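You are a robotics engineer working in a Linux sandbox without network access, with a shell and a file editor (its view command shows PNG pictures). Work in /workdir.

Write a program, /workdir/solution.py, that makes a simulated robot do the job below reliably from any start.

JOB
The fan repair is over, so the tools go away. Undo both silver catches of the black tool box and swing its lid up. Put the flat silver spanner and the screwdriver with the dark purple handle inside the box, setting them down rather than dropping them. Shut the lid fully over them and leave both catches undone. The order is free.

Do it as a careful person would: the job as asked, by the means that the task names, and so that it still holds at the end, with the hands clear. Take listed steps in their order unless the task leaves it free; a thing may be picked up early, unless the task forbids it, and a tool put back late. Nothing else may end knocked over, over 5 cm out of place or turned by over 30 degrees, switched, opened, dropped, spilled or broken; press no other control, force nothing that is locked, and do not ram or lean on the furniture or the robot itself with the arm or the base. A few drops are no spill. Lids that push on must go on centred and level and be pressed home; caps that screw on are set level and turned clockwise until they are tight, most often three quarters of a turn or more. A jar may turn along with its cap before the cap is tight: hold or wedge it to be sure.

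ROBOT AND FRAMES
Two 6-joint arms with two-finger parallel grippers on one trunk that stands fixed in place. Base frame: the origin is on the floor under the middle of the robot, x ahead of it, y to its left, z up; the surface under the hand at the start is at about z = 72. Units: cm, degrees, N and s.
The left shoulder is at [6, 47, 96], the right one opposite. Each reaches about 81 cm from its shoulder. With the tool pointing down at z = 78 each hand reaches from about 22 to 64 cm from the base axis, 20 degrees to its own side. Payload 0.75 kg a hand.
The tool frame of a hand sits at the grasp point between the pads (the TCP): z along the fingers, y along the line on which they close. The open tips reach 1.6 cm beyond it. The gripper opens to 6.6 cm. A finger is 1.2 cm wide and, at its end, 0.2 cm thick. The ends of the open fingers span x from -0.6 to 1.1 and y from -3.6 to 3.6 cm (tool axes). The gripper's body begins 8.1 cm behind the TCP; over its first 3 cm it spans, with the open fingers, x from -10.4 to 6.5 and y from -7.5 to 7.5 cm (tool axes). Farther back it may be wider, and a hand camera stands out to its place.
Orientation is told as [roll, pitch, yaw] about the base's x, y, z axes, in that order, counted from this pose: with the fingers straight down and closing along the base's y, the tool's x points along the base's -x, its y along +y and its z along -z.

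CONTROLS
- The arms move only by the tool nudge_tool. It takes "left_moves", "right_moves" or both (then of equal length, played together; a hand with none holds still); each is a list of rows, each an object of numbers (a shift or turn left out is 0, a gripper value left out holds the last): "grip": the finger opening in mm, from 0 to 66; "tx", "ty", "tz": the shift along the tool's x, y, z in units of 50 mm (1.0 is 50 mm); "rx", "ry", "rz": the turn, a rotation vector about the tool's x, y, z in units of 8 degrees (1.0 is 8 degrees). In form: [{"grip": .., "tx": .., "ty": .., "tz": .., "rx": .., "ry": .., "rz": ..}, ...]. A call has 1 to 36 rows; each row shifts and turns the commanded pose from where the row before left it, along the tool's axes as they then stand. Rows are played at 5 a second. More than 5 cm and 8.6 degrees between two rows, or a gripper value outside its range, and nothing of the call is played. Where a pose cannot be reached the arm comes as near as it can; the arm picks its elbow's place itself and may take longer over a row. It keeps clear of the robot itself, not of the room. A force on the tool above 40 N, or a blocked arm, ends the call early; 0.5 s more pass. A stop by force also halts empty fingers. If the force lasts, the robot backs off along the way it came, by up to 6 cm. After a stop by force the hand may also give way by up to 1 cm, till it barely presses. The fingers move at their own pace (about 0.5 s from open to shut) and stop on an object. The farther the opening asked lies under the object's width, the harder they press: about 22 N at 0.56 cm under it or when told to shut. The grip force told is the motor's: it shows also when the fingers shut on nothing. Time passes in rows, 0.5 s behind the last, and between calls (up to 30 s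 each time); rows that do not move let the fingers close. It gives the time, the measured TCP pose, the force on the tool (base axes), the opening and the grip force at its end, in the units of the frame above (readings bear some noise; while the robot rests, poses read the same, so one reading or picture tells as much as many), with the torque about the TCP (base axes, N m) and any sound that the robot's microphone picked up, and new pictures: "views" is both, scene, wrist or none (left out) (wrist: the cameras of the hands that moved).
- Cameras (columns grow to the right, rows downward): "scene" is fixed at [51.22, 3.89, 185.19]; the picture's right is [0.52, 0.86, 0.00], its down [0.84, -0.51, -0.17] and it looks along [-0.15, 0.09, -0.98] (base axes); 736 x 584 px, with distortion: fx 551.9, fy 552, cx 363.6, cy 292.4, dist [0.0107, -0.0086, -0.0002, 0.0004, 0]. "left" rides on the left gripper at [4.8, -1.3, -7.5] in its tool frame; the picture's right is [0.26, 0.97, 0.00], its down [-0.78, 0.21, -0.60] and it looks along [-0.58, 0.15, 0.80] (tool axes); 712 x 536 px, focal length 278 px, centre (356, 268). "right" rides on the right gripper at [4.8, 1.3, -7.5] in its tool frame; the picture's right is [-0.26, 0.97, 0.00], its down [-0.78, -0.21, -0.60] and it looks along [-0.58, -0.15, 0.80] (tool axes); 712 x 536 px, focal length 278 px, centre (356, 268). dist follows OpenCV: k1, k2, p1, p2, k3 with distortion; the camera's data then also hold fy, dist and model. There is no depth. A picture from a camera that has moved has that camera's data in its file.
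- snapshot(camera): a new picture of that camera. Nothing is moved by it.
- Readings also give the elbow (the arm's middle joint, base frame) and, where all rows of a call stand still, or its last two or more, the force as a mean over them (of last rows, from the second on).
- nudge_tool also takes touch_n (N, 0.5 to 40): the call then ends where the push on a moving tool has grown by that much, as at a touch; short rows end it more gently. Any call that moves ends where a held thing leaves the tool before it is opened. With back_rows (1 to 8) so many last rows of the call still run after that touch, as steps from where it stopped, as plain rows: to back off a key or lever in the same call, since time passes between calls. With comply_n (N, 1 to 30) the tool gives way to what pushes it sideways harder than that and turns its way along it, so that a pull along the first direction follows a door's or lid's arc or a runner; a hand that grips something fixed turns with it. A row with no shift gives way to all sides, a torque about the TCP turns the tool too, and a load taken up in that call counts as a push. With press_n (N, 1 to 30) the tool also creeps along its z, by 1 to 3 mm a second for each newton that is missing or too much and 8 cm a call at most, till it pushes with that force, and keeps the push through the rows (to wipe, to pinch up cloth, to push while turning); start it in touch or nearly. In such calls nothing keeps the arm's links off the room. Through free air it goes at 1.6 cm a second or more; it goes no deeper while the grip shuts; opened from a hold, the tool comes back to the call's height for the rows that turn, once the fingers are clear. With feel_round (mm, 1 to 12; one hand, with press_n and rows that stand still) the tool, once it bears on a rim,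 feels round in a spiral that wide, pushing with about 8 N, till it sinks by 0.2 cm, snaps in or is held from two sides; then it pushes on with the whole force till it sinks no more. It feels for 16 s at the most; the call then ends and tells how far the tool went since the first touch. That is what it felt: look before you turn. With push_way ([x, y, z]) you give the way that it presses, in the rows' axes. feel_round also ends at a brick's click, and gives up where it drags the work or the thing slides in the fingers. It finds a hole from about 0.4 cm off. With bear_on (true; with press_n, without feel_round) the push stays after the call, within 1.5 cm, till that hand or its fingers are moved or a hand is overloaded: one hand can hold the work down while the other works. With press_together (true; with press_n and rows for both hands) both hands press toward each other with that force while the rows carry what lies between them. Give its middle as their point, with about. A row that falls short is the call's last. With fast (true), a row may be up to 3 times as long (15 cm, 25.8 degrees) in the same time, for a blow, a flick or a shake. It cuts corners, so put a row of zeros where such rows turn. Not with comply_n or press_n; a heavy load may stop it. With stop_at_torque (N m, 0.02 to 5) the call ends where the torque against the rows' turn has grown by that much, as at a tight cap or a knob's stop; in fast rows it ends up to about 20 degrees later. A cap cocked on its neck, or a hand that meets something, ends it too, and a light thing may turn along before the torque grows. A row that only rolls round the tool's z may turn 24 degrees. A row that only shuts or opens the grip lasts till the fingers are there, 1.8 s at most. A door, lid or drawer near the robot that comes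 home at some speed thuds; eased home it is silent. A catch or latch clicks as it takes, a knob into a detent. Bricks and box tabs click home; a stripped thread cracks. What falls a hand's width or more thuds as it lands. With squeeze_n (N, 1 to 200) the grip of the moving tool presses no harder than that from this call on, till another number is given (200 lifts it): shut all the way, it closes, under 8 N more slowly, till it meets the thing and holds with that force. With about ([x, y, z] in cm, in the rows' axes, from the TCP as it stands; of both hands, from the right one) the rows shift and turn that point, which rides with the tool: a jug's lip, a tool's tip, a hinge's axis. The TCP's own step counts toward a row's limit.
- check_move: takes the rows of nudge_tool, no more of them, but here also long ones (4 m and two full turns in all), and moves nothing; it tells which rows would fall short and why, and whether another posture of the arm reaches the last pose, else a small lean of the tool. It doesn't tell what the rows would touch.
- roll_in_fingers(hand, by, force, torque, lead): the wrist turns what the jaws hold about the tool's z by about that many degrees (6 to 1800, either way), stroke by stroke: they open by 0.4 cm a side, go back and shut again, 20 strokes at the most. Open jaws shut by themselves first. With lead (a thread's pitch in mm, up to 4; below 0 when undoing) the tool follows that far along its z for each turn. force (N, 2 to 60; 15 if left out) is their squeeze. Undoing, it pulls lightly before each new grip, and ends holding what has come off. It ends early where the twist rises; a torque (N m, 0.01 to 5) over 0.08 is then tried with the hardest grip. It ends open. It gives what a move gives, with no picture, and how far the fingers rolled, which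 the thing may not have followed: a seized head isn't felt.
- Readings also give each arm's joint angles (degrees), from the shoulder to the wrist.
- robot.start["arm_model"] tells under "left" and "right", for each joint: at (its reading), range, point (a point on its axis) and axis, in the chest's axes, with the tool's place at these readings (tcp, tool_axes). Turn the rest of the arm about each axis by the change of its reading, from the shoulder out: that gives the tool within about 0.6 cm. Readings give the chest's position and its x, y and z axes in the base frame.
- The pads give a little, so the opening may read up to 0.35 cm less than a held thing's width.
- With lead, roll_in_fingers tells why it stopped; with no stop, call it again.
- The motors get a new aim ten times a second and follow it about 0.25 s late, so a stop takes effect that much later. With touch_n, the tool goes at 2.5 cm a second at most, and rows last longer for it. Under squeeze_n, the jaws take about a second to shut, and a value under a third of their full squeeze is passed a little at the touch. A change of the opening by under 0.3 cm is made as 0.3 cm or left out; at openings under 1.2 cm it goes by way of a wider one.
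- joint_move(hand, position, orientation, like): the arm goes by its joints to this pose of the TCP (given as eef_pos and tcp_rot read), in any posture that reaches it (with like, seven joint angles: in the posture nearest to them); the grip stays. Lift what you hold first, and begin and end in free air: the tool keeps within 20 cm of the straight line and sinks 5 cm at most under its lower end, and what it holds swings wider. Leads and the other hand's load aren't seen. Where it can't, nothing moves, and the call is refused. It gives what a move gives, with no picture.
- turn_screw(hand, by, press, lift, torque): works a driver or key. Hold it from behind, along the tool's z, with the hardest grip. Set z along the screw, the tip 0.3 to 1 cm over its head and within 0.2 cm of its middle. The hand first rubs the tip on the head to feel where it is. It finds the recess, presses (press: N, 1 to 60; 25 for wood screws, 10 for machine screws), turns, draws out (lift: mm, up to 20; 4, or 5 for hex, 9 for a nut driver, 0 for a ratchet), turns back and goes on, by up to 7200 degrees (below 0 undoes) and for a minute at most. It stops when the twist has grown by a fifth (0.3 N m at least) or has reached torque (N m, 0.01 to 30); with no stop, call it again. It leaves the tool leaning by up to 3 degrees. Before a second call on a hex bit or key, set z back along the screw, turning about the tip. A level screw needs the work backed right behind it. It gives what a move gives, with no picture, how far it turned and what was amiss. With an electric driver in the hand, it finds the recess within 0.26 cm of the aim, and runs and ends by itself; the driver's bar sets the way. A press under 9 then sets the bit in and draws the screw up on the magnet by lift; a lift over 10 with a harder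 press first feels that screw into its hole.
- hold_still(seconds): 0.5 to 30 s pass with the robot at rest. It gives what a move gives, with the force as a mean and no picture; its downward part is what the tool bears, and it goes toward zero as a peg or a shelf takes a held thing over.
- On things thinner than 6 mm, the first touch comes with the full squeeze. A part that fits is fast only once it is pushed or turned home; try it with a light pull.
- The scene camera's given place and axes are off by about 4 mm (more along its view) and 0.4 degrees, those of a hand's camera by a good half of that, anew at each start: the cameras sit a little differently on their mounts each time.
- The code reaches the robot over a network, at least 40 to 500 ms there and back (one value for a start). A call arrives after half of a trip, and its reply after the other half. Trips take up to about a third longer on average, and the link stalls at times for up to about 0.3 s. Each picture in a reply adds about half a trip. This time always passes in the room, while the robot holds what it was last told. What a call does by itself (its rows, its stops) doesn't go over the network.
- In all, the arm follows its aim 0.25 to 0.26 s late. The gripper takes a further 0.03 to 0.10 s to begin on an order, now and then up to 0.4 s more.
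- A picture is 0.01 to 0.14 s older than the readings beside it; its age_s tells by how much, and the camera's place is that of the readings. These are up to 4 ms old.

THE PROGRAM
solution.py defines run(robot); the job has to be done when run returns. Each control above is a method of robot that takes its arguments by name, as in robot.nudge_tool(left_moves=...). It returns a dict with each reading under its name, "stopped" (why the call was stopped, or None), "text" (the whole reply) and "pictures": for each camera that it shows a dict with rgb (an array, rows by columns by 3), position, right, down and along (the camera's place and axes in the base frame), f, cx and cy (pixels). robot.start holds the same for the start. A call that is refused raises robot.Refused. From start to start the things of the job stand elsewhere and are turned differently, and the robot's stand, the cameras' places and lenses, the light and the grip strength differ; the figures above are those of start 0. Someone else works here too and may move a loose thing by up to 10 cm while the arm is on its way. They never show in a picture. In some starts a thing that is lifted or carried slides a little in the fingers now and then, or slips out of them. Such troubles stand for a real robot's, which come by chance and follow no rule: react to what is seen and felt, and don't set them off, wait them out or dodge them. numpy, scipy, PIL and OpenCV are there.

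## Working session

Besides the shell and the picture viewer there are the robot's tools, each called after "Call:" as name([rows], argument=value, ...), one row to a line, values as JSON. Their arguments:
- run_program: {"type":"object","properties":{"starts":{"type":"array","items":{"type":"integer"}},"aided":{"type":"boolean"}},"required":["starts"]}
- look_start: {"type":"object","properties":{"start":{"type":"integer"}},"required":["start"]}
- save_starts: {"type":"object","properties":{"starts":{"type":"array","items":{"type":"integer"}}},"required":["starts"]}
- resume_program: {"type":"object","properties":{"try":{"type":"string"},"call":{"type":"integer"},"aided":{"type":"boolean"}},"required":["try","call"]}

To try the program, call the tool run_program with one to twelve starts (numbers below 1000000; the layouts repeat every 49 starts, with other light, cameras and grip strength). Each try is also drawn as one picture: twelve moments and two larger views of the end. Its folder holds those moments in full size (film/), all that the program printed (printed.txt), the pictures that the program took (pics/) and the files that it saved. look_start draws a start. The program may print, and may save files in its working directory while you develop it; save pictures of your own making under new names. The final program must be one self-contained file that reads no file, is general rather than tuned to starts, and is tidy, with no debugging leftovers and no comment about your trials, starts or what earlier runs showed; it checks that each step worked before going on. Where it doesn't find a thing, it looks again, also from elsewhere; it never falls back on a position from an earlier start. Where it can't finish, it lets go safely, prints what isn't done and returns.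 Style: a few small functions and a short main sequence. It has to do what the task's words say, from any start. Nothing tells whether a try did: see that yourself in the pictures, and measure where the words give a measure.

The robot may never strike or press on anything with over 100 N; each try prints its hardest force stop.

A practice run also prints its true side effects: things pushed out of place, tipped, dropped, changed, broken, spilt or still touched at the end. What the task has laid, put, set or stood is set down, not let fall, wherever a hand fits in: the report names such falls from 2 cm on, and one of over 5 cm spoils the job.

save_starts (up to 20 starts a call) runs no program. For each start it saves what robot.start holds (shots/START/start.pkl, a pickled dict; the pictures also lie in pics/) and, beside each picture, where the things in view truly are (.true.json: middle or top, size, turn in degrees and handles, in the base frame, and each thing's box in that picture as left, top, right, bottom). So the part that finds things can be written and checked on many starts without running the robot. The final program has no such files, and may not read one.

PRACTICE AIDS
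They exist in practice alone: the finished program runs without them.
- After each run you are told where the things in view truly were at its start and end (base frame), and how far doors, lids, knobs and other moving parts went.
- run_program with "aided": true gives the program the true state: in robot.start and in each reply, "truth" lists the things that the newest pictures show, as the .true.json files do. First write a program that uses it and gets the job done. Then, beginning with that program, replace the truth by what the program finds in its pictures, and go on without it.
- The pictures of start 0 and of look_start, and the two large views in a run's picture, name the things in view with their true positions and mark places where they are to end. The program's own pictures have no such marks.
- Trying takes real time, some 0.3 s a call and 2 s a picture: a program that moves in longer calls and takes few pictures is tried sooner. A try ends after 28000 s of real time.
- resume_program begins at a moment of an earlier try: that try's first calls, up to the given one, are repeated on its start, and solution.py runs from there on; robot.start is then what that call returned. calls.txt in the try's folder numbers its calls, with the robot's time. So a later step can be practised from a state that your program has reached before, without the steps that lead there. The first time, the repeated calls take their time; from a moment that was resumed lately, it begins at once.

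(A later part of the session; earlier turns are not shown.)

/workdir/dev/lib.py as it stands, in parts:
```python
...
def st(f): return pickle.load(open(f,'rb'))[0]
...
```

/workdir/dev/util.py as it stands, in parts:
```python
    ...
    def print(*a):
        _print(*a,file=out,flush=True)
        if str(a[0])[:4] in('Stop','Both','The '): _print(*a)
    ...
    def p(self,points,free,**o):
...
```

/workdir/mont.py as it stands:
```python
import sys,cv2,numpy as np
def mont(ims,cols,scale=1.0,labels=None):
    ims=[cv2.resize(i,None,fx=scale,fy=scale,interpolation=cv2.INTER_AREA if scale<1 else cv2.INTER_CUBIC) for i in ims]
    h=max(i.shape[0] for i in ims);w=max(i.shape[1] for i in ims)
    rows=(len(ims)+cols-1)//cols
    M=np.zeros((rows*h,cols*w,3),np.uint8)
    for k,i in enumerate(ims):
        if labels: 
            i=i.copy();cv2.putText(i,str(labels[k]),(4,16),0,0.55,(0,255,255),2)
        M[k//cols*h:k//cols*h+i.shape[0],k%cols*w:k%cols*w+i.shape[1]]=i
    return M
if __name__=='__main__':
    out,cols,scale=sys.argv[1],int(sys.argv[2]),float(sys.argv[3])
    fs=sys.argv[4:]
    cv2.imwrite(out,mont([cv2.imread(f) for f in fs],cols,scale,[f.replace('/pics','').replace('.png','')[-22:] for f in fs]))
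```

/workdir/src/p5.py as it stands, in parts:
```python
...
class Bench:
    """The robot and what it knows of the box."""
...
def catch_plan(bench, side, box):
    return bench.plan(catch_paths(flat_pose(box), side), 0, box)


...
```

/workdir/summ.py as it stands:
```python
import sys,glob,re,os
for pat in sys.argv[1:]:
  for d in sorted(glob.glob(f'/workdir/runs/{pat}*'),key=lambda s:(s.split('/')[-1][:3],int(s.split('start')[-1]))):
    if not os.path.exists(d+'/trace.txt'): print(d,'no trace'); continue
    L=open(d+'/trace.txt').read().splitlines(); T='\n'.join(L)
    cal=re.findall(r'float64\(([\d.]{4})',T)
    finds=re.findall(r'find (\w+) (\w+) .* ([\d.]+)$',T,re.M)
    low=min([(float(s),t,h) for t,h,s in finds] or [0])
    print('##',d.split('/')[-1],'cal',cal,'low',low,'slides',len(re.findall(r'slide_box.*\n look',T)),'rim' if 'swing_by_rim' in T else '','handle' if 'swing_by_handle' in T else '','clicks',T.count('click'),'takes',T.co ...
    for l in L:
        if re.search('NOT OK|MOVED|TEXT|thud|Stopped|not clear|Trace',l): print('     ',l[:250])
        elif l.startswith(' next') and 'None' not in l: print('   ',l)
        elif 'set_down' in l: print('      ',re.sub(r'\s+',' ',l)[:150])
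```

Call:
run_program(starts=[6,7,20,21,26,14], aided=true)

```text
start 6: the program ran to its end; ended at 523 s after 159 calls; force stops 1, the hardest at 43 N; side effects: none; picture: runs/032_start6/film.png
truly, at the start (base frame, cm): left tool box catch middle [58.8, -18.1, 84.3], turned to 0.0 degrees (shut 0.0, open 100.0); right tool box catch middle [57.1, 4.2, 84.3], turned to 0.0 degrees (shut 0.0, open 100.0); tool box lid middle [46.8, -7.8, 88.7], turned to -0.0 degrees (shut 0.0, open 105.0); spanner middle [28.7, 28.6, 72.4], turned 39.0 degrees; tool box middle [46.7, -7.8, 78.1], turned 94.0 degrees; cross-head screwdriver middle [25.4, 2.3, 73.5], turned -85.0 degrees
truly, at the end (base frame, cm): left tool box catch middle [59.8, -16.3, 81.4], turned to 100.0 degrees (shut 0.0, open 100.0); right tool box catch middle [56.0, 5.8, 81.4], turned to 100.0 degrees (shut 0.0, open 100.0); tool box lid middle [45.7, -7.4, 88.7], turned to -0.0 degrees (shut 0.0, open 105.0); spanner middle [46.0, -9.0, 72.8], turned 175.0 degrees; tool box middle [45.6, -7.4, 78.1], turned 100.0 degrees; cross-head screwdriver middle [43.4, -0.3, 73.7], turned -81.0 degrees
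truly, parts that move: left tool box catch turns from 0 (shut) to 100 (open) degrees: 0 at the start, 0 to 100 on the way, 100 at the end; right tool box catch turns from 0 (shut) to 100 (open) degrees: 0 at the start, 0 to 100 on the way, 100 at the end; tool box lid turns from 0 (shut) to 105 (open) degrees: -0 at the start, -0 to 105 on the way, -0 at the end; right table drawer slides from 0 (shut) to 300 (open) mm: 0 at the start, 0 to 0 on the way, 0 at the end; rim ring clip turns from 0 (shut) to 80 (open) degrees: 80 at the start, 80 to 80 on the way, 80 at the end
Both tools are in the box, the lid is shut and the catches are undone.

start 7: the program ran to its end; ended at 405 s after 121 calls; force stops 0; side effects: none; picture: runs/032_start7/film.png
truly, at the start (base frame, cm): left tool box catch middle [33.8, -6.2, 84.3], turned to 0.0 degrees (shut 0.0, open 100.0); right tool box catch middle [34.8, -28.5, 84.3], turned to 0.0 degrees (shut 0.0, open 100.0); tool box lid middle [45.5, -16.8, 88.7], turned to -0.0 degrees (shut 0.0, open 105.0); spanner middle [33.5, 31.8, 72.4], turned 29.0 degrees; tool box middle [45.6, -16.8, 78.1], turned -87.0 degrees; cross-head screwdriver middle [28.0, 11.4, 73.5], turned -163.0 degrees
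truly, at the end (base frame, cm): left tool box catch middle [31.6, -5.5, 81.4], turned to 100.0 degrees (shut 0.0, open 100.0); right tool box catch middle [31.7, -27.9, 81.4], turned to 100.0 degrees (shut 0.0, open 100.0); tool box lid middle [44.1, -16.7, 88.7], turned to -0.0 degrees (shut 0.0, open 105.0); spanner middle [47.7, -15.0, 72.8], turned -119.0 degrees; tool box middle [44.1, -16.7, 78.1], turned -90.0 degrees; cross-head screwdriver middle [44.4, -14.9, 74.3], turned 151.0 degrees
truly, parts that move: left tool box catch turns from 0 (shut) to 100 (open) degrees: 0 at the start, 0 to 100 on the way, 100 at the end; right tool box catch turns from 0 (shut) to 100 (open) degrees: 0 at the start, 0 to 100 on the way, 100 at the end; tool box lid turns from 0 (shut) to 105 (open) degrees: -0 at the start, -0 to 105 on the way, -0 at the end; rim ring clip turns from 0 (shut) to 80 (open) degrees: 80 at the start, 80 to 80 on the way, 80 at the end
Both tools are in the box, the lid is shut and the catches are undone.

start 20: the program ran to its end; ended at 673 s after 170 calls; force stops 0; side effects: none; picture: runs/032_start20/film.png
truly, at the start (base frame, cm): left tool box catch middle [40.0, -42.2, 84.3], turned to 0.0 degrees (shut 0.0, open 100.0); right tool box catch middle [58.2, -29.1, 84.3], turned to 0.0 degrees (shut 0.0, open 100.0); tool box lid middle [42.6, -26.5, 88.7], turned to -0.0 degrees (shut 0.0, open 105.0); spanner middle [63.1, 18.9, 72.4], turned -83.0 degrees; tool box middle [42.6, -26.5, 78.1], turned 36.0 degrees; cross-head screwdriver middle [30.4, -5.6, 73.5], turned -146.0 degrees
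truly, at the end (base frame, cm): left tool box catch middle [40.0, -42.2, 84.3], turned to 0.0 degrees (shut 0.0, open 100.0); right tool box catch middle [58.2, -29.1, 84.3], turned to 0.0 degrees (shut 0.0, open 100.0); tool box lid middle [42.6, -26.5, 88.7], turned to -0.0 degrees (shut 0.0, open 105.0); spanner middle [59.2, -49.3, 72.4], turned 82.0 degrees; tool box middle [42.6, -26.5, 78.1], turned 36.0 degrees; cross-head screwdriver middle [30.4, -5.6, 73.5], turned -146.0 degrees
truly, parts that move: left tool box catch turns from 0 (shut) to 100 (open) degrees: 0 at the start, 0 to 0 on the way, 0 at the end; right tool box catch turns from 0 (shut) to 100 (open) degrees: 0 at the start, 0 to 0 on the way, 0 at the end; tool box lid turns from 0 (shut) to 105 (open) degrees: -0 at the start, -0 to -0 on the way, -0 at the end; rim ring clip turns from 0 (shut) to 80 (open) degrees: 80 at the start, 80 to 80 on the way, 80 at the end; right table drawer slides from 0 (shut) to 300 (open) mm: 0 at the start, 0 to 0 on the way, 0 at the end; left table drawer slides from 0 (shut) to 300 (open) mm: 0 at the start, 0 to 0 on the way, 0 at the end
Stopped: the spanner could not be carried. Not done: clear the tools out of the way, undo the catches, open the lid, put the tools in, shut the lid.

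start 21: the program ran to its end; ended at 490 s after 147 calls; force stops 1, the hardest at 40 N; side effects: none; picture: runs/032_start21/film.png
truly, at the start (base frame, cm): left tool box catch middle [44.6, 11.2, 84.3], turned to 0.0 degrees (shut 0.0, open 100.0); right tool box catch middle [44.6, -11.2, 84.3], turned to 0.0 degrees (shut 0.0, open 100.0); tool box lid middle [55.8, 0.0, 88.7], turned to -0.0 degrees (shut 0.0, open 105.0); spanner middle [38.6, 36.3, 72.4], turned -8.0 degrees; tool box middle [55.9, 0.0, 78.1], turned -90.0 degrees; cross-head screwdriver middle [29.3, 17.4, 73.5], turned -92.0 degrees
truly, at the end (base frame, cm): left tool box catch middle [42.5, 9.0, 81.4], turned to 100.0 degrees (shut 0.0, open 100.0); right tool box catch middle [42.5, -13.4, 81.4], turned to 100.0 degrees (shut 0.0, open 100.0); tool box lid middle [54.9, -2.3, 88.7], turned to -0.0 degrees (shut 0.0, open 105.0); spanner middle [56.9, -10.8, 72.8], turned -73.0 degrees; tool box middle [55.0, -2.3, 78.1], turned -90.0 degrees; cross-head screwdriver middle [58.8, -7.8, 74.2], turned 75.0 degrees
truly, parts that move: left tool box catch turns from 0 (shut) to 100 (open) degrees: 0 at the start, 0 to 100 on the way, 100 at the end; right tool box catch turns from 0 (shut) to 100 (open) degrees: 0 at the start, 0 to 100 on the way, 100 at the end; tool box lid turns from 0 (shut) to 105 (open) degrees: -0 at the start, -0 to 105 on the way, -0 at the end; rim ring clip turns from 0 (shut) to 80 (open) degrees: 80 at the start, 80 to 80 on the way, 80 at the end
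Both tools are in the box, the lid is shut and the catches are undone.

start 26: the program ran to its end; ended at 289 s after 85 calls; force stops 0; side effects: none; picture: runs/032_start26/film.png
truly, at the start (base frame, cm): left tool box catch middle [59.1, -31.1, 84.3], turned to 0.0 degrees (shut 0.0, open 100.0); right tool box catch middle [60.7, -8.7, 84.3], turned to 0.0 degrees (shut 0.0, open 100.0); tool box lid middle [48.7, -19.1, 88.7], turned to -0.0 degrees (shut 0.0, open 105.0); spanner middle [41.3, 23.0, 72.4], turned -147.0 degrees; tool box middle [48.6, -19.1, 78.1], turned 86.0 degrees; cross-head screwdriver middle [26.7, -14.8, 73.5], turned 67.0 degrees
truly, at the end (base frame, cm): left tool box catch middle [58.9, -31.8, 81.4], turned to 99.9 degrees (shut 0.0, open 100.0); right tool box catch middle [60.6, -9.4, 84.3], turned to 0.0 degrees (shut 0.0, open 100.0); tool box lid middle [48.0, -19.0, 88.7], turned to -0.0 degrees (shut 0.0, open 105.0); spanner middle [29.7, 9.8, 72.4], turned -100.0 degrees; tool box middle [47.9, -19.0, 78.1], turned 83.0 degrees; cross-head screwdriver middle [36.3, 19.3, 73.3], turned 64.0 degrees
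truly, parts that move: left tool box catch turns from 0 (shut) to 100 (open) degrees: 0 at the start, 0 to 99.9 on the way, 99.9 at the end; right tool box catch turns from 0 (shut) to 100 (open) degrees: 0 at the start, 0 to 0 on the way, 0 at the end; tool box lid turns from 0 (shut) to 105 (open) degrees: -0 at the start, -0 to -0 on the way, -0 at the end; rim ring clip turns from 0 (shut) to 80 (open) degrees: 80 at the start, 80 to 80 on the way, 80 at the end
Stopped: a catch is out of reach. Not done: undo the catches, open the lid, put the tools in, shut the lid.

start 14: the program ran to its end; ended at 436 s after 120 calls; force stops 0; side effects: none; picture: runs/032_start14/film.png
truly, at the start (base frame, cm): left tool box catch middle [36.4, 6.9, 84.3], turned to 0.0 degrees (shut 0.0, open 100.0); right tool box catch middle [35.8, -15.5, 84.3], turned to 0.0 degrees (shut 0.0, open 100.0); tool box lid middle [47.3, -4.6, 88.7], turned to -0.0 degrees (shut 0.0, open 105.0); spanner middle [32.4, 37.3, 72.4], turned -89.0 degrees; tool box middle [47.4, -4.6, 78.1], turned -91.0 degrees; cross-head screwdriver middle [32.8, -0.7, 73.5], turned -94.0 degrees
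truly, at the end (base frame, cm): left tool box catch middle [34.6, 6.7, 81.4], turned to 100.0 degrees (shut 0.0, open 100.0); right tool box catch middle [34.3, -15.7, 81.4], turned to 100.0 degrees (shut 0.0, open 100.0); tool box lid middle [46.9, -4.7, 88.7], turned to -0.0 degrees (shut 0.0, open 105.0); spanner middle [46.9, -4.4, 72.8], turned 150.0 degrees; tool box middle [47.0, -4.7, 78.1], turned -91.0 degrees; cross-head screwdriver middle [50.4, -6.7, 73.7], turned -121.0 degrees
truly, parts that move: left tool box catch turns from 0 (shut) to 100 (open) degrees: 0 at the start, 0 to 100 on the way, 100 at the end; right tool box catch turns from 0 (shut) to 100 (open) degrees: 0 at the start, 0 to 100 on the way, 100 at the end; tool box lid turns from 0 (shut) to 105 (open) degrees: -0 at the start, -0 to 105 on the way, -0 at the end; rim ring clip turns from 0 (shut) to 80 (open) degrees: 80 at the start, 80 to 80 on the way, 80 at the end
Both tools are in the box, the lid is shut and the catches are undone.
```

```bash
cd /workdir; python summ.py 032
```

```text
## 032_start6 cal ['0.62'] low (0.59, 'scr', 'None') slides 3  handle clicks 2 takes 4 sets 3
     next scr l [10  0] -5 -> [46. 26. 72.] 59 0 8s
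        set_down l 169.8 err [ 0.5 -0.2 0.1] gap 4.4 ner [28.7, 28.6, 72.4] 39.0 t1 ver [46.3, 25.7, 73.3] 60.0 t30 
     next spa l [ 20 180] 0 -> [46.1 -8.8 72.4] 175 30 5s
      TEXT ['left_force: [-3.0, 0.4, -1.0]', 'left_grip_force: 0.1', 'stopped in row 2 (left hand): the force on the tool passed its limit at 43 N (the readings are from after the stop); the commanded pose is now the measured one'] [  26.   28.  128.   31.
         take_up l 388.6 err [-0.2  0.2  0.1] gap 1.57 ner [28.6, 28.7, 72.4] 39.0 t1 ver [46.3, 25.7, 73.3] 60.0 t30  NOT OK stopped in row 2 (left hand): the force on the tool passed its limit at 43 N (the readings are from after the stop); the commanded
        set_down l 409.2 err [ 0.2 -0.1 0.2] gap 3.28 ner [46.3, -9.1, 72.8] 176.0 t1 ver [46.3, 25.7, 73.3] 60.0 t30 
     next scr l [0 0] 0 -> [43.5 -0.1 72.4] -79 0 5s
        set_down l 461.3 err [ 0.2 0. -0. ] gap 4.37 ner [46.2, -9.1, 72.8] 176.0 t1 ver [43.5, -0.4, 73.7] -80.0 t30 
## 032_start7 cal ['0.56'] low (0.45, 'scr', 'None') slides 0 rim  clicks 2 takes 3 sets 3
     next spa l [ 10 180] 0 -> [28.  6. 72.] -160 0 10s
        set_down l 157.2 err [ 0.1 -0.3 0. ] gap 3.3 ner [28.2, 5.9, 72.4] -160.0 t1 ver [28.0, 11.4, 73.5] -163.0 t0 
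     next spa r [ 10 180] -5 -> [ 48.1 -15.2  72.4] -116 10 6s
        set_down r 302.2 err [0.1 0.1 0. ] gap 3.28 ner [48.2, -15.2, 72.8] -116.0 t1 ver [28.0, 11.4, 73.5] -163.0 t0 
     next scr r [20  0] -15 -> [ 45.1 -15.3  72.4] 153 10 9s
        set_down r 355.4 err [-0.1 0. -0.1] gap 4.45 ner [48.2, -15.2, 72.8] -116.0 t1 ver [44.9, -15.2, 74.3] 154.0 t30 
## 032_start14 cal ['0.64'] low (0.42, 'spa', 'l') slides 0 rim  clicks 2 takes 3 sets 3
     next scr l [0 0] 35 -> [46. 30. 72.] -140 0 6s
        set_down l 177.5 err [ 0.3 -0.1 0.1] gap 4.44 ner [32.4, 37.3, 72.4] -89.0 t1 ver [46.8, 29.7, 73.3] -139.0 t30 
     next spa l [-20   0] 0 -> [47.3 -4.2 72.4] -31 -10 5s
        set_down l 325.2 err [ 0.2 -0.3 0.3] gap 3.29 ner [46.8, -4.4, 72.8] 150.0 t1 ver [46.8, 29.7, 73.3] -139.0 t30 
     next scr l [  0 180] 0 -> [50.3 -5.8 72.4] -121 30 8s
        set_down l 378.2 err [ 0.3 -0.3 0.4] gap 4.4 ner [46.8, -4.4, 72.8] 150.0 t1 ver [50.3, -6.7, 73.7] -121.0 t30 
## 032_start20 cal ['0.46'] low (0.0, 'spa', 'r') slides 0   clicks 0 takes 12 sets 2
     next spa l [20  0] -10 -> [44.  2. 72.] 80 0 10s
     next spa l [20  0] -10 -> [42.  2. 72.] 80 0 9s
        set_down l 198.4 err [ 0.3 -0.3 0.1] gap 3.33 ner [43.0, 2.1, 72.4] -99.0 t1 ver [30.4, -5.6, 73.5] -146.0 t0 
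     next spa r [-20 180] -5 -> [ 58. -50.  72.] -100 0 8s
     next spa r [-20   0] -5 -> [ 58. -50.  72.] -100 0 8s
     next spa r [-20   0] 0 -> [ 58. -50.  72.] -100 0 8s
        set_down r 337.8 err [ 0.3 -0.1 0. ] gap 3.36 ner [59.2, -49.3, 72.4] 82.0 t1 ver [30.4, -5.6, 73.5] -146.0 t0 
     next spa r [ 10 180] 0 -> [ 50. -50.  72.] 100 0 7s
     next spa r [  0 180] 0 -> [ 50. -50.  72.] -80 0 5s
     next spa r [ 10 180] 0 -> [ 50. -50.  72.] 100 0 8s
      Stopped: the spanner could not be carried. Not done: clear the tools out of the way, undo the catches, open the lid, put the tools in, shut the lid.
## 032_start21 cal ['0.71'] low (0.5, 'scr', 'None') slides 0 rim  clicks 2 takes 6 sets 4
      MOVED tool box [55.9  0.  78.1] [55.6 -3.  78.1] swing_by_rim 208.2
     next spa l [  0 180] 0 -> [34.  0. 72.] 100 0 5s
      TEXT ['left_force: [0.4, -0.1, 3.8]', 'left_grip_force: 0.0', 'stopped in row 2 (left hand): the force on the tool passed its limit at 40 N (the readings are from after the stop); the commanded pose is now the measured one'] [ 19.  29. 120.   0.  31.
         take_up l 243.3 err [ 0.1 -0.7  0.3] gap 0.0 ner [41.6, 29.4, 72.4] -2.0 t1 ver [29.3, 17.4, 73.5] -92.0 t0  NOT OK stopped in row 2 (left hand): the force on the tool passed its limit at 40 N (the readings are from after the stop); the commanded 
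     next spa l [  0 180] 0 -> [34.  0. 72.] 100 0 4s
        set_down l 282.8 err [ 0.2 -0.2 0.1] gap 3.27 ner [34.1, 0.0, 72.4] -79.0 t1 ver [29.3, 17.4, 73.5] -92.0 t0 
     next spa r [-10   0] 0 -> [ 57.1 -12.2  72.4] 106 -10 5s
        set_down r 332.5 err [0.3 0.2 0.2] gap 3.27 ner [57.6, -11.5, 72.8] -72.0 t1 ver [29.3, 17.4, 73.5] -92.0 t0 
     next scr l [ 10 180] 0 -> [36.  2. 72.] 80 0 6s
        set_down l 384.7 err [ 0.2 -0.2 0.2] gap 4.38 ner [57.6, -11.5, 72.8] -72.0 t1 ver [36.8, 1.5, 73.3] 80.0 t30 
     next scr r [-10   0] 0 -> [59.1 -9.1 72.4] 76 -10 7s
        set_down r 434.9 err [0.2 0.1 0.1] gap 4.35 ner [57.8, -11.5, 72.8] -72.0 t1 ver [59.6, -8.5, 74.2] 77.0 t33 
         swing_by_rim r 482.9 err [-0.  -0.3 -0.5] gap 6.6 l 100.0 r 100.0 lid -0.0 box [55.0, -2.3, 78.1] -90.0 t0 heard: thud 
## 032_start26 cal ['0.65'] low (0.59, 'scr', 'r') slides 1   clicks 1 takes 2 sets 2
     next spa l [  0 180] 0 -> [30. 10. 72.] -100 0 9s
        set_down l 154.6 err [ 0.1 -0.2 0. ] gap 3.27 ner [29.7, 9.8, 72.4] -100.0 t1 ver [26.7, -14.8, 73.5] 67.0 t0 
     next scr r [-30   0] 30 -> [36. 18. 72.] 59 0 8s
        set_down r 213.7 err [0.1 0.4 0.5] gap 4.37 ner [29.7, 9.8, 72.4] -100.0 t1 ver [36.3, 19.3, 73.3] 64.0 t30 
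      Stopped: a catch is out of reach. Not done: undo the catches, open the lid, put the tools in, shut the lid.
```

```bash
cd /workdir && cut -c1-170 runs/032_start20/trace.txt | sed 's/ver \[.*//' | head -70
```

```text
cal 20 (array([ 42.  , -26.3 , 125.01]), np.float64(0.4629334541421428)) [array([ 0. , -0.1,  0.5,  0.5,  0.1, -0.9]), array([-1.7, -0.6,  0.3,  4.1,  1.6, -4.6])]
saved s0 t 111.4
== find the box [ 42.   -26.3  -54.99]
 find spa None [62.9 19.2 96. ] 0.79
 find scr None [ 30.5  -5.4 213. ] 0.77
saved s1 t 111.4
== find the tools [ 41.99 -26.3  -54.72]
 find spa None [62.9 19.2 96. ] 0.79
 next spa l [20  0] -10 -> [44.  2. 72.] 80 0 10s
 find spa l [ 62.7  18.6 276. ] 0.99
   come_down l 140.2 err [ 0.  -0.2  0.3] gap 3.3 ner [63.1, 18.9, 72.4] -83.0 t1 
   take_up l 141.6 err [ 0.2 -0.3  0.4] gap 0.0 ner [63.8, 18.8, 72.4] -84.0 t1 
   take_up l 143.1 err [ 0.1 -0.   0.1] gap 3.24 ner [63.8, 18.8, 72.4] -84.0 t1 
 find spa None [63.6 19.2 96. ] 0.8
 next spa l [20  0] -10 -> [42.  2. 72.] 80 0 9s
 find spa l [ 63.5  18.5 276. ] 0.96
   come_down l 179.5 err [ 0.1 -0.1  0.1] gap 3.36 ner [63.8, 18.8, 72.4] -84.0 t1 
   take_up l 180.9 err [ 0.1 -0.   0.2] gap 1.23 ner [64.0, 18.9, 72.4] -84.0 t1 
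   come_down l 196.0 err [ 0.3 -0.1  0.3] gap 1.23 ner [42.8, 2.2, 72.5] -99.0 t5 
   set_down l 198.4 err [ 0.3 -0.3  0.1] gap 3.33 ner [43.0, 2.1, 72.4] -99.0 t1 
 find spa l [ 42.5   1.9 261. ] 0.75
 find spa None [ 42.7   2.  261. ] 0.91
 next spa r [-20 180] -5 -> [ 58. -50.  72.] -100 0 8s
 find spa r [42.8  2.5 81. ] 0.8
   come_down r 236.3 err [0.2 0.1 0.3] gap 3.3 ner [43.0, 2.1, 72.4] -99.0 t1 
   take_up r 237.7 err [0.2 0.1 0.3] gap 0.0 ner [43.8, 2.0, 72.4] -98.0 t1 
   take_up r 239.2 err [0.2 0.  0.2] gap 3.3 ner [43.8, 2.0, 72.4] -98.0 t1 
 find spa None [ 43.7   1.9 261. ] 0.85
 next spa r [-20   0] -5 -> [ 58. -50.  72.] -100 0 8s
 find spa r [43.5  2.4 81. ] 0.93
   come_down r 276.6 err [0.3 0.1 0.4] gap 3.3 ner [43.8, 2.0, 72.4] -98.0 t1 
   take_up r 278.1 err [0.3 0.3 0.4] gap 0.0 ner [44.3, 2.0, 72.4] -99.0 t1 
   take_up r 279.5 err [0.6 0.1 0.5] gap 3.27 ner [43.2, 2.0, 72.4] -100.0 t1 
 find spa None [ 42.7   1.8 258. ] 0.85
 next spa r [-20   0] 0 -> [ 58. -50.  72.] -100 0 8s
 find spa r [42.8  2.3 78. ] 0.93
   come_down r 315.9 err [0.2 0.3 0.3] gap 3.27 ner [43.0, 1.9, 72.4] -100.0 t1 
   take_up r 317.3 err [0.2 0.2 0.2] gap 1.26 ner [43.3, 1.8, 72.4] -100.0 t1 
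   come_down r 335.2 err [ 0.2 -0.1  0.6] gap 1.26 ner [59.1, -49.2, 72.4] 82.0 t1 
   set_down r 337.8 err [ 0.3 -0.1  0. ] gap 3.36 ner [59.2, -49.3, 72.4] 82.0 t1 
 find spa r None 0.0
 find spa None [66.  35.6 42. ] 0.22
 find spa r None 0.0
 find spa r [ 62.5 -28.4 141. ] 0.12
 find spa r [ 54.2 -16.3 165. ] 0.28
 find spa l [ 41.8 -30.  228. ] 0.19
 find spa r [34.5 -0.5 15. ] 0.17
 find spa l [30.5  2.4 45. ] 0.58
 next spa r [ 10 180] 0 -> [ 50. -50.  72.] 100 0 7s
 find spa r [32.8 10.7 45. ] 0.15
 find spa None [66.  35.3 42. ] 0.23
 find spa l [ 28.5  26.2 252. ] 0.19
 find spa r [38.3  1.  45. ] 0.15
 find spa r [ 62.  -28.2 144. ] 0.14
 find spa r [ 54.2 -16.3 165. ] 0.29
 find spa l [ 41.8 -30.   48. ] 0.18
 find spa r [34.7 -0.5 15. ] 0.17
 find spa l [ 29.4   1.3 225. ] 0.58
 next spa r [  0 180] 0 -> [ 50. -50.  72.] -80 0 5s
 find spa r [32.9 10.2 45. ] 0.18
   come_down r 536.7 err [0.1 0.2 0. ] gap 3.3 ner [59.2, -49.3, 72.4] 82.0 t1 
   take_up r 538.2 err [-0.2 -0.4 -0.3] gap 0.0 ner [59.2, -49.3, 72.4] 82.0 t1 
   take_up r 539.6 err [0.1 0.1 0.1] gap 3.3 ner [59.2, -49.3, 72.4] 82.0 t1 
 find spa None [66.2 35.4 42. ] 0.23
 find spa l [ 27.9  25.  252. ] 0.2
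 find spa r [36.5 19.4 45. ] 0.17
 find spa r [ 62.5 -28.4 141. ] 0.16
 find spa r [ 54.4 -15.6 165. ] 0.22
 find spa l [ 41.4 -29.6  45. ] 0.18
 find spa r [34.4 -0.8 18. ] 0.16
```

View /workdir/runs/032_start20/film.png

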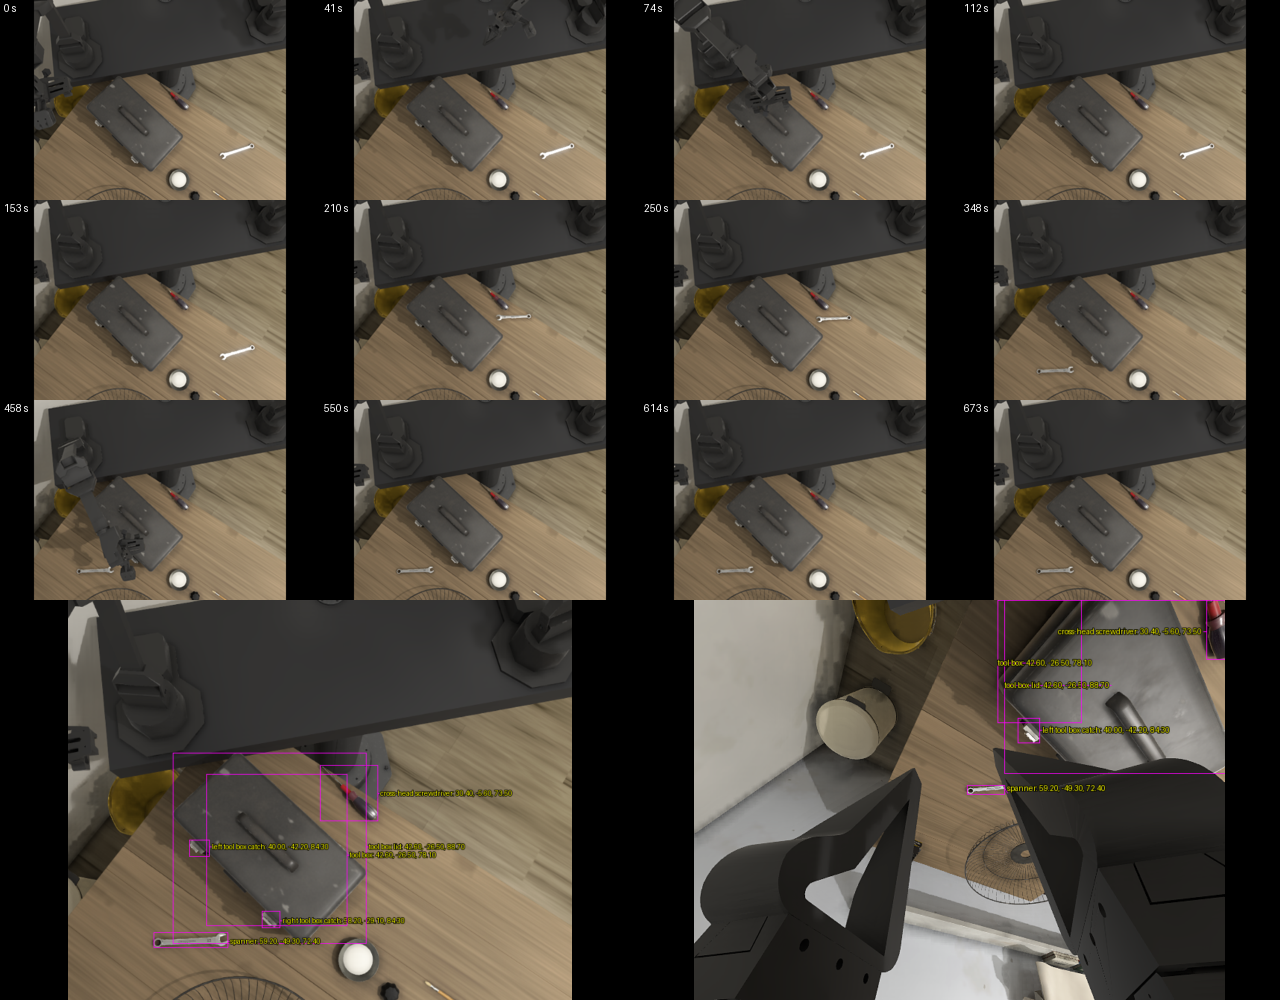

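```bash
cd /workdir && grep -B4 -A3 TEXT runs/032_start21/trace.txt | cut -c1-330;  grep -B3 -A3 TEXT runs/032_start6/trace.txt | cut -c1-330; grep -n -E " (23[0-9]|24[0-9])\." runs/032_start21/calls.txt;  grep -n -E " (38[0-9])\." runs/032_start6/calls.txt; grep -h -A1 come_down runs/03*/trace.txt runs/028*/trace.txt | grep -B1 take_up | awk '/come_down/{printf "%s %s %s %s %s %s %s| ",$2,$5,$6,$7,$8,$9,$10} /take_up/{print $5,$6,$7,$8,$9,$10}'
```

```text
 find spa None [ 38.8  36.3 171. ] 0.67
 next spa l [  0 180] 0 -> [34.  0. 72.] 100 0 5s
 find spa l [ 39.   36.3 171. ] 0.8
   come_down l 242.3 err [ 0.1 -0.   0.3] gap 3.21 ner [41.6, 29.4, 72.4] -2.0 t1 ver [29.3, 17.4, 73.5] -92.0 t0  
TEXT ['left_force: [0.4, -0.1, 3.8]', 'left_grip_force: 0.0', 'stopped in row 2 (left hand): the force on the tool passed its limit at 40 N (the readings are from after the stop); the commanded pose is now the measured one'] [ 19.  29. 120.   0.  31.  10.]
   take_up l 243.3 err [ 0.1 -0.7  0.3] gap 0.0 ner [41.6, 29.4, 72.4] -2.0 t1 ver [29.3, 17.4, 73.5] -92.0 t0  NOT OK stopped in row 2 (left hand): the force on the tool passed its limit at 40 N (the readings are from after the stop); the commanded pose is now the measured one
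   take_up l 244.5 err [ 0.3 -0.4  0.3] gap 3.36 ner [41.6, 29.4, 72.4] -2.0 t1 ver [29.3, 17.4, 73.5] -92.0 t0  
 find spa None [ 42.3  29.4 357. ] 0.71
 next spa l [ 20 180] 0 -> [46.1 -8.8 72.4] 175 30 5s
 find spa l [28.8 28.8 39. ] 0.73
   come_down l 387.6 err [ 0.1 -0.1  0.1] gap 3.39 ner [28.7, 28.6, 72.4] 39.0 t1 ver [46.3, 25.7, 73.3] 60.0 t30  
TEXT ['left_force: [-3.0, 0.4, -1.0]', 'left_grip_force: 0.1', 'stopped in row 2 (left hand): the force on the tool passed its limit at 43 N (the readings are from after the stop); the commanded pose is now the measured one'] [  26.   28.  128.   31.   37. -142.]
   take_up l 388.6 err [-0.2  0.2  0.1] gap 1.57 ner [28.6, 28.7, 72.4] 39.0 t1 ver [46.3, 25.7, 73.3] 60.0 t30  NOT OK stopped in row 2 (left hand): the force on the tool passed its limit at 43 N (the readings are from after the stop); the commanded pose is now the measured one
   take_up l 391.9 err [ 0.2 -0.   0.3] gap 1.26 ner [28.8, 28.6, 85.8] 39.0 t1 ver [46.3, 25.7, 73.3] 60.0 t30  
   come_down l 407.1 err [ 0.1 -0.2  0.3] gap 1.26 ner [46.2, -8.9, 73.5] 176.0 t31 ver [46.3, 25.7, 73.3] 60.0 t30  
64:64 236.1 s nudge_tool
65:65 237.7 s nudge_tool
66:66 240.1 s nudge_tool
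67:67 242.3 s nudge_tool
68:68 243.3 s nudge_tool
69:69 244.5 s nudge_tool
70:70 247.7 s nudge_tool
111:111 381.4 s nudge_tool
112:112 384.1 s nudge_tool
113:113 385.4 s nudge_tool
114:114 387.6 s nudge_tool
115:115 388.6 s nudge_tool
l [-0.1 -0.2 0.6] gap 4.4 ner| [ 0.1 -0.3 0.4] gap 2.81
l [0.1 0. 0.2] gap 3.44 ner| [-0.1 -0.1 0.2] gap 1.26 ner
l [0.1 0.1 0.1] gap 4.4 ner| [ 0.2 -0. 0.2] gap 2.66
l [ 0. -0.2 0.3] gap 3.3| [ 0.2 -0.3 0.4] gap 0.0
l [ 0.1 -0.1 0.1] gap 3.36| [ 0.1 -0. 0.2] gap 1.23
r [0.2 0.1 0.3] gap 3.3 ner| [0.2 0.1 0.3] gap 0.0 ner
r [0.3 0.1 0.4] gap 3.3 ner| [0.3 0.3 0.4] gap 0.0 ner
r [0.2 0.3 0.3] gap 3.27 ner| [0.2 0.2 0.2] gap 1.26 ner
r [0.1 0.2 0. ] gap 3.3| [-0.2 -0.4 -0.3] gap 0.0 ner
r [0.1 0.2 0.1] gap 3.27 ner| [-0.1 -0.3 -0.3] gap 0.0 ner
l [0.2 0. 0.3] gap 3.27 ner| [ 0.2 -0.2 0.3] gap 1.26
r [ 0. -0.1 0.2] gap 3.3| [0.1 0. 0.2] gap 1.26 ner
l [0. 0. 0.3] gap 4.35 ner| [0.2 0. 0.2] gap 2.46 ner
r [-0.1 -0.2 0.1] gap 4.35 ner| [0.1 0. 0.1] gap 2.76 ner
l [ 0. -0. 0.1] gap 3.31| [ 0.1 -0.1 0.1] gap 1.26
r [0.3 0. 0.6] gap 4.23 ner| [0.3 0.1 0.4] gap 2.82 ner
l [-0.1 0.1 0.1] gap 4.37 ner| [ 0.1 -0.1 0.1] gap 2.49
l [0.2 0. 0.1] gap 4.4 ner| [ 0.2 -0. 0.2] gap 2.69
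l [ 0.2 -0.1 0.2] gap 3.35| [ 0.1 -0. 0.2] gap 1.27
r [0. 0.1 0.2] gap 3.3 ner| [0.2 0.1 0.1] gap 1.26 ner
r [0.1 0.2 0.3] gap 4.45 ner| [-0. 0.2 0.2] gap 2.74 ner
l [ 0.2 -0.2 0.2] gap 4.48| [ 0.2 -0.2 0.2] gap 2.72
l [0.1 0. 0.2] gap 3.26 ner| [0.2 0. 0.1] gap 1.26 ner
l [ 0.2 -0.2 0.2] gap 4.37| [ 0.3 -0.3 0.2] gap 2.74
l [-0.1 0.1 0.6] gap 4.46 ner| [ 0.2 -0.1 0.4] gap 2.81
l [-0.1 -0.1 0.2] gap 3.28 ner| [0.3 0.3 0.2] gap 1.26 ner
l [ 0.1 -0.2 0.3] gap 4.5| [ 0.2 -0.2 0.3] gap 2.84
l [-0. -0. 0.1] gap 3.35 ner| [0. 0.1 0.1] gap 1.25 ner
l [0.1 0. 0.1] gap 3.31 ner| [-0.1 0.4 0.1] gap 1.26 ner
r [0.1 0.2 0.5] gap 4.4 ner| [0. 0.3 0.3] gap 2.86 ner
l [ 0.2 -0. 0.1] gap 3.26| [ 0.3 -0. 0.1] gap 1.26
l [ 0. -0.1 0.1] gap 3.26| [ 0.1 -0.1 0.1] gap 1.26
l [ 0. -0.3 0.7] gap 4.4| [ 0.2 -0.3 0.4] gap 2.85
r [-0.1 0.3 0.4] gap 3.33 ner| [0.1 0.3 0.4] gap 0.0 ner
r [0.1 0.3 0.3] gap 3.29 ner| [0.1 0.2 0.3] gap 1.26 ner
l [0.2 0. 0.1] gap 4.4 ner| [0.2 0.1 0.2] gap 2.81 ner
r [ 0.1 -0. 0.2] gap 4.44| [0.1 0.1 0.2] gap 2.77 ner
```

```bash
cd /workdir && grep -E "swing_by|look|undo" runs/032_start21/trace.txt | cut -c1-170; echo; grep -hE "swing_by|undo_catch" runs/032_start{7,14}/trace.txt runs/028_start{3,33}/trace.txt | grep -v "undo_catch" | awk '{$1="";print}' | sed 's/l 100.0 r 100.0//' | cut -c1-120; cat > dev/t35.py <<'EOF'
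exec(open('/workdir/dev/lib.py').read())
class R: start={'left_joint angles':[0]*7,'right_joint angles':[0]*7}
b=Bench(R); b.box=b.home=st('/workdir/runs/032_start26/s2.pkl')['box']; print(b.box)
for dy in (4,0,-4,-8):
  print('dy',dy)
  for dx in (0,-3,-6,-9,-12):
    print(dx,' '.join('%5s'%('%s%.1f'%(p[1].hand[0],p[0]) if p[1] else '.') for t in range(-30,41,10) for p in [catch_plan(b,1,b.home+(dx,dy,t))]))
EOF
python dev/t35.py
```

```text
   undo_catch r 146.6 err [-0.1 -0.1 -0.2] gap 0.0 l 0.0 r 100.0 lid -0.0 box [55.9, 0.0, 78.1] -90.0 t0 heard: click 
   undo_catch r 147.8 err [-0.1  0.  -0.2] gap 0.0 l 0.0 r 100.0 lid -0.0 box [55.9, 0.0, 78.1] -90.0 t0  
   undo_catch l 171.3 err [-0.2 -0.1 -0.1] gap 0.0 l 99.9 r 100.0 lid -0.0 box [55.9, 0.0, 78.1] -90.0 t0 heard: click 
   undo_catch l 172.5 err [-0.2 -0.1 -0. ] gap 0.0 l 99.9 r 100.0 lid -0.0 box [55.9, 0.0, 78.1] -90.0 t0  
== undo the catches [ 56.17   0.   179.79]
   swing_by_rim r 193.3 err [-0.3  0.1 -0.8] gap 6.45 l 100.0 r 100.0 lid 0.0 box [55.9, 0.0, 78.1] -90.0 t0  
   swing_by_rim r 200.7 err [-0.4  0.1 -0.5] gap 6.45 l 100.0 r 100.0 lid 17.5 box [55.9, 0.0, 78.1] -90.0 t0  
MOVED tool box [55.9  0.  78.1] [55.6 -3.  78.1] swing_by_rim 208.2
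   swing_by_rim r 208.2 err [-0.4  0.8 -0.2] gap 1.2 l 100.0 r 100.0 lid 62.6 box [55.6, -3.0, 78.1] -88.0 t0  
   swing_by_rim r 215.6 err [-0.6  1.2  0.1] gap 1.2 l 100.0 r 100.0 lid 100.3 box [55.7, -3.0, 78.1] -88.0 t0  
   swing_by_rim r 219.6 err [-0.1 -0.1  0.1] gap 3.99 l 100.0 r 100.0 lid 105.0 box [55.7, -3.0, 78.1] -88.0 t0  
 look [ 55.91  -3.21 181.38] 105 [0.8, 0.99]
   swing_by_rim r 461.1 err [-0.1 -0.2 -0.3] gap 0.39 l 100.0 r 100.0 lid 87.1 box [55.7, -3.1, 78.1] -88.0 t0  
   swing_by_rim r 469.1 err [ 0.3 -0.5 -0.5] gap 5.61 l 100.0 r 100.0 lid 46.6 box [55.1, -2.3, 78.1] -90.0 t0  
   swing_by_rim r 476.5 err [ 0.3 -0.4 -0.6] gap 6.42 l 100.0 r 100.0 lid 3.2 box [55.0, -2.2, 78.1] -90.0 t0  
   swing_by_rim r 482.9 err [-0.  -0.3 -0.5] gap 6.6 l 100.0 r 100.0 lid -0.0 box [55.0, -2.3, 78.1] -90.0 t0 heard: thud 
 look [ 55.3   -2.23 179.74] 0 [0.87, 0.39]
Both tools are in the box, the lid is shut and the catches are undone.

 r 240.0 err [-0.4 0. -0.4] gap 6.59  lid 0.5 box [45.6, -16.8, 78.1] -87.0 t0
 r 247.4 err [-0.2 0.1 -0.4] gap 6.59  lid 34.4 box [45.6, -16.8, 78.1] -87.0 t0
 r 254.8 err [-0.2 0.4 -0.1] gap 1.04  lid 86.9 box [44.7, -17.0, 78.1] -87.0 t0
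 r 260.4 err [-0. 0. 0.1] gap 4.03  lid 105.0 box [44.7, -17.0, 78.1] -87.0 t0
 r 382.6 err [-0. -0. -0.] gap 1.06  lid 71.4 box [45.0, -17.0, 78.1] -87.0 t0
 r 390.0 err [ 0. -0.4 -0.4] gap 6.59  lid 14.9 box [45.0, -17.0, 78.1] -87.0 t0
 r 397.4 err [ 0.1 -0.1 -0.2] gap 6.59  lid -0.0 box [44.1, -16.7, 78.1] -90.0 t0
 r 399.3 err [ 0. -0.1 -0.2] gap 6.59  lid -0.0 box [44.1, -16.7, 78.1] -90.0 t0
 r 256.6 err [-0.3 0. -0.6] gap 6.59  lid 0.4 box [47.4, -4.6, 78.1] -91.0 t0
 r 264.1 err [-0.3 -0.1 -0.8] gap 6.59  lid 26.6 box [47.4, -4.6, 78.1] -91.0 t0
 r 271.7 err [-0.2 0.1 -0. ] gap 1.04  lid 83.6 box [46.9, -4.7, 78.1] -91.0 t0
 r 278.9 err [-0.1 -0. -0. ] gap 3.92  lid 105.0 box [46.9, -4.7, 78.1] -91.0 t0
 r 407.7 err [-0. 0. 0.1] gap 1.07  lid 79.3 box [47.0, -4.7, 78.1] -91.0 t0
 r 415.3 err [-0. -0.1 -0.6] gap 6.4  lid 22.2 box [47.0, -4.7, 78.1] -91.0 t0
 r 422.8 err [-0. -0.1 -0.3] gap 6.36  lid -0.0 box [47.0, -4.7, 78.1] -91.0 t0
 r 425.8 err [ 0. -0.1 -0.3] gap 6.36  lid -0.0 box [47.0, -4.7, 78.1] -91.0 t0
 r 182.6 err [-0.2 0.1 -0.4] gap 6.16  lid 42.2 box [45.6, -7.4, 78.1] -92.0 t0
 r 190.0 err [-0.1 0.2 -0.3] gap 1.04  lid 91.8 box [44.7, -7.6, 78.1] -91.0 t0
 r 195.2 err [-0.1 0.1 -0. ] gap 4.04  lid 105.0 box [44.8, -7.6, 78.1] -91.0 t0
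 r 332.2 err [ 0. 0. -0.3] gap 1.07  lid 71.4 box [44.8, -7.6, 78.1] -91.0 t0
 r 339.6 err [-0.1 -0.3 -0.6] gap 6.44  lid 15.2 box [44.8, -7.6, 78.1] -91.0 t0
 r 343.2 err [-0. -0.3 -0.1] gap 6.41  lid -0.0 box [44.7, -7.7, 78.1] -91.0 t0 heard: thud
 r 331.4 err [-0.2 0.1 -0.5] gap 6.59  lid 28.6 box [52.2, -11.2, 78.1] -83.0 t0
 r 338.9 err [ 0. -0.1 0.2] gap 1.04  lid 79.5 box [51.8, -11.4, 78.1] -83.0 t0
 r 346.4 err [-0.1 0.1 0.3] gap 1.44  lid 105.0 box [52.0, -11.4, 78.1] -83.0 t0
 r 349.5 err [-0.1 -0. -0.2] gap 4.0  lid 105.0 box [52.0, -11.4, 78.1] -83.0 t0
 r 557.7 err [-0.1 0.4 0.2] gap 0.96  lid 90.7 box [52.2, -11.3, 78.1] -83.0 t0
 r 565.2 err [ 0. 0.3 -0. ] gap 1.74  lid 55.3 box [51.8, -11.6, 78.1] -82.0 t0
 r 572.5 err [ 0. -0. -0.] gap 6.59  lid -0.0 box [51.8, -11.6, 78.1] -82.0 t0 heard: thud
[ 48.86 -18.71  -3.78]
dy 4
0     .     .     .     .     .     .     .     .
-3     .     .     .     .     .     .     .  l4.0
-6     .     .     .     .     .     .     .  l3.0
-9  r4.5     .     .     .     .     .  l3.6  l2.4
-12  r3.0  r4.1     .     .     .     .  l3.0  l2.0
dy 0
0     .     .     .     .     .     .     .     .
-3     .     .     .     .     .     .     .     .
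-6     .     .     .     .     .     .     .  l4.4
-9  r3.3  r4.8     .     .     .     .     .  l3.1
-12  r2.3  r3.0  r4.0  r5.6     .     .  l4.1  l3.0
dy -4
0     .     .     .     .     .     .     .     .
-3     .     .     .     .     .     .     .     .
-6  r4.2     .     .     .     .     .     .     .
-9  r2.7  r3.6  r4.8     .     .     .     .     .
-12  r1.9  r2.3  r2.8  r3.6  r4.3  r4.7  r4.5  l3.5
dy -8
0     .     .     .     .     .     .     .     .
-3     .     .     .     .     .     .     .     .
-6  r3.4  r4.7     .     .     .     .     .     .
-9  r2.2  r2.8  r3.5  r4.3  r4.8  r5.1  r4.3  r2.8
-12  r1.4  r1.9  r2.2  r2.3  r2.4  r2.4  r2.2  r2.0
```

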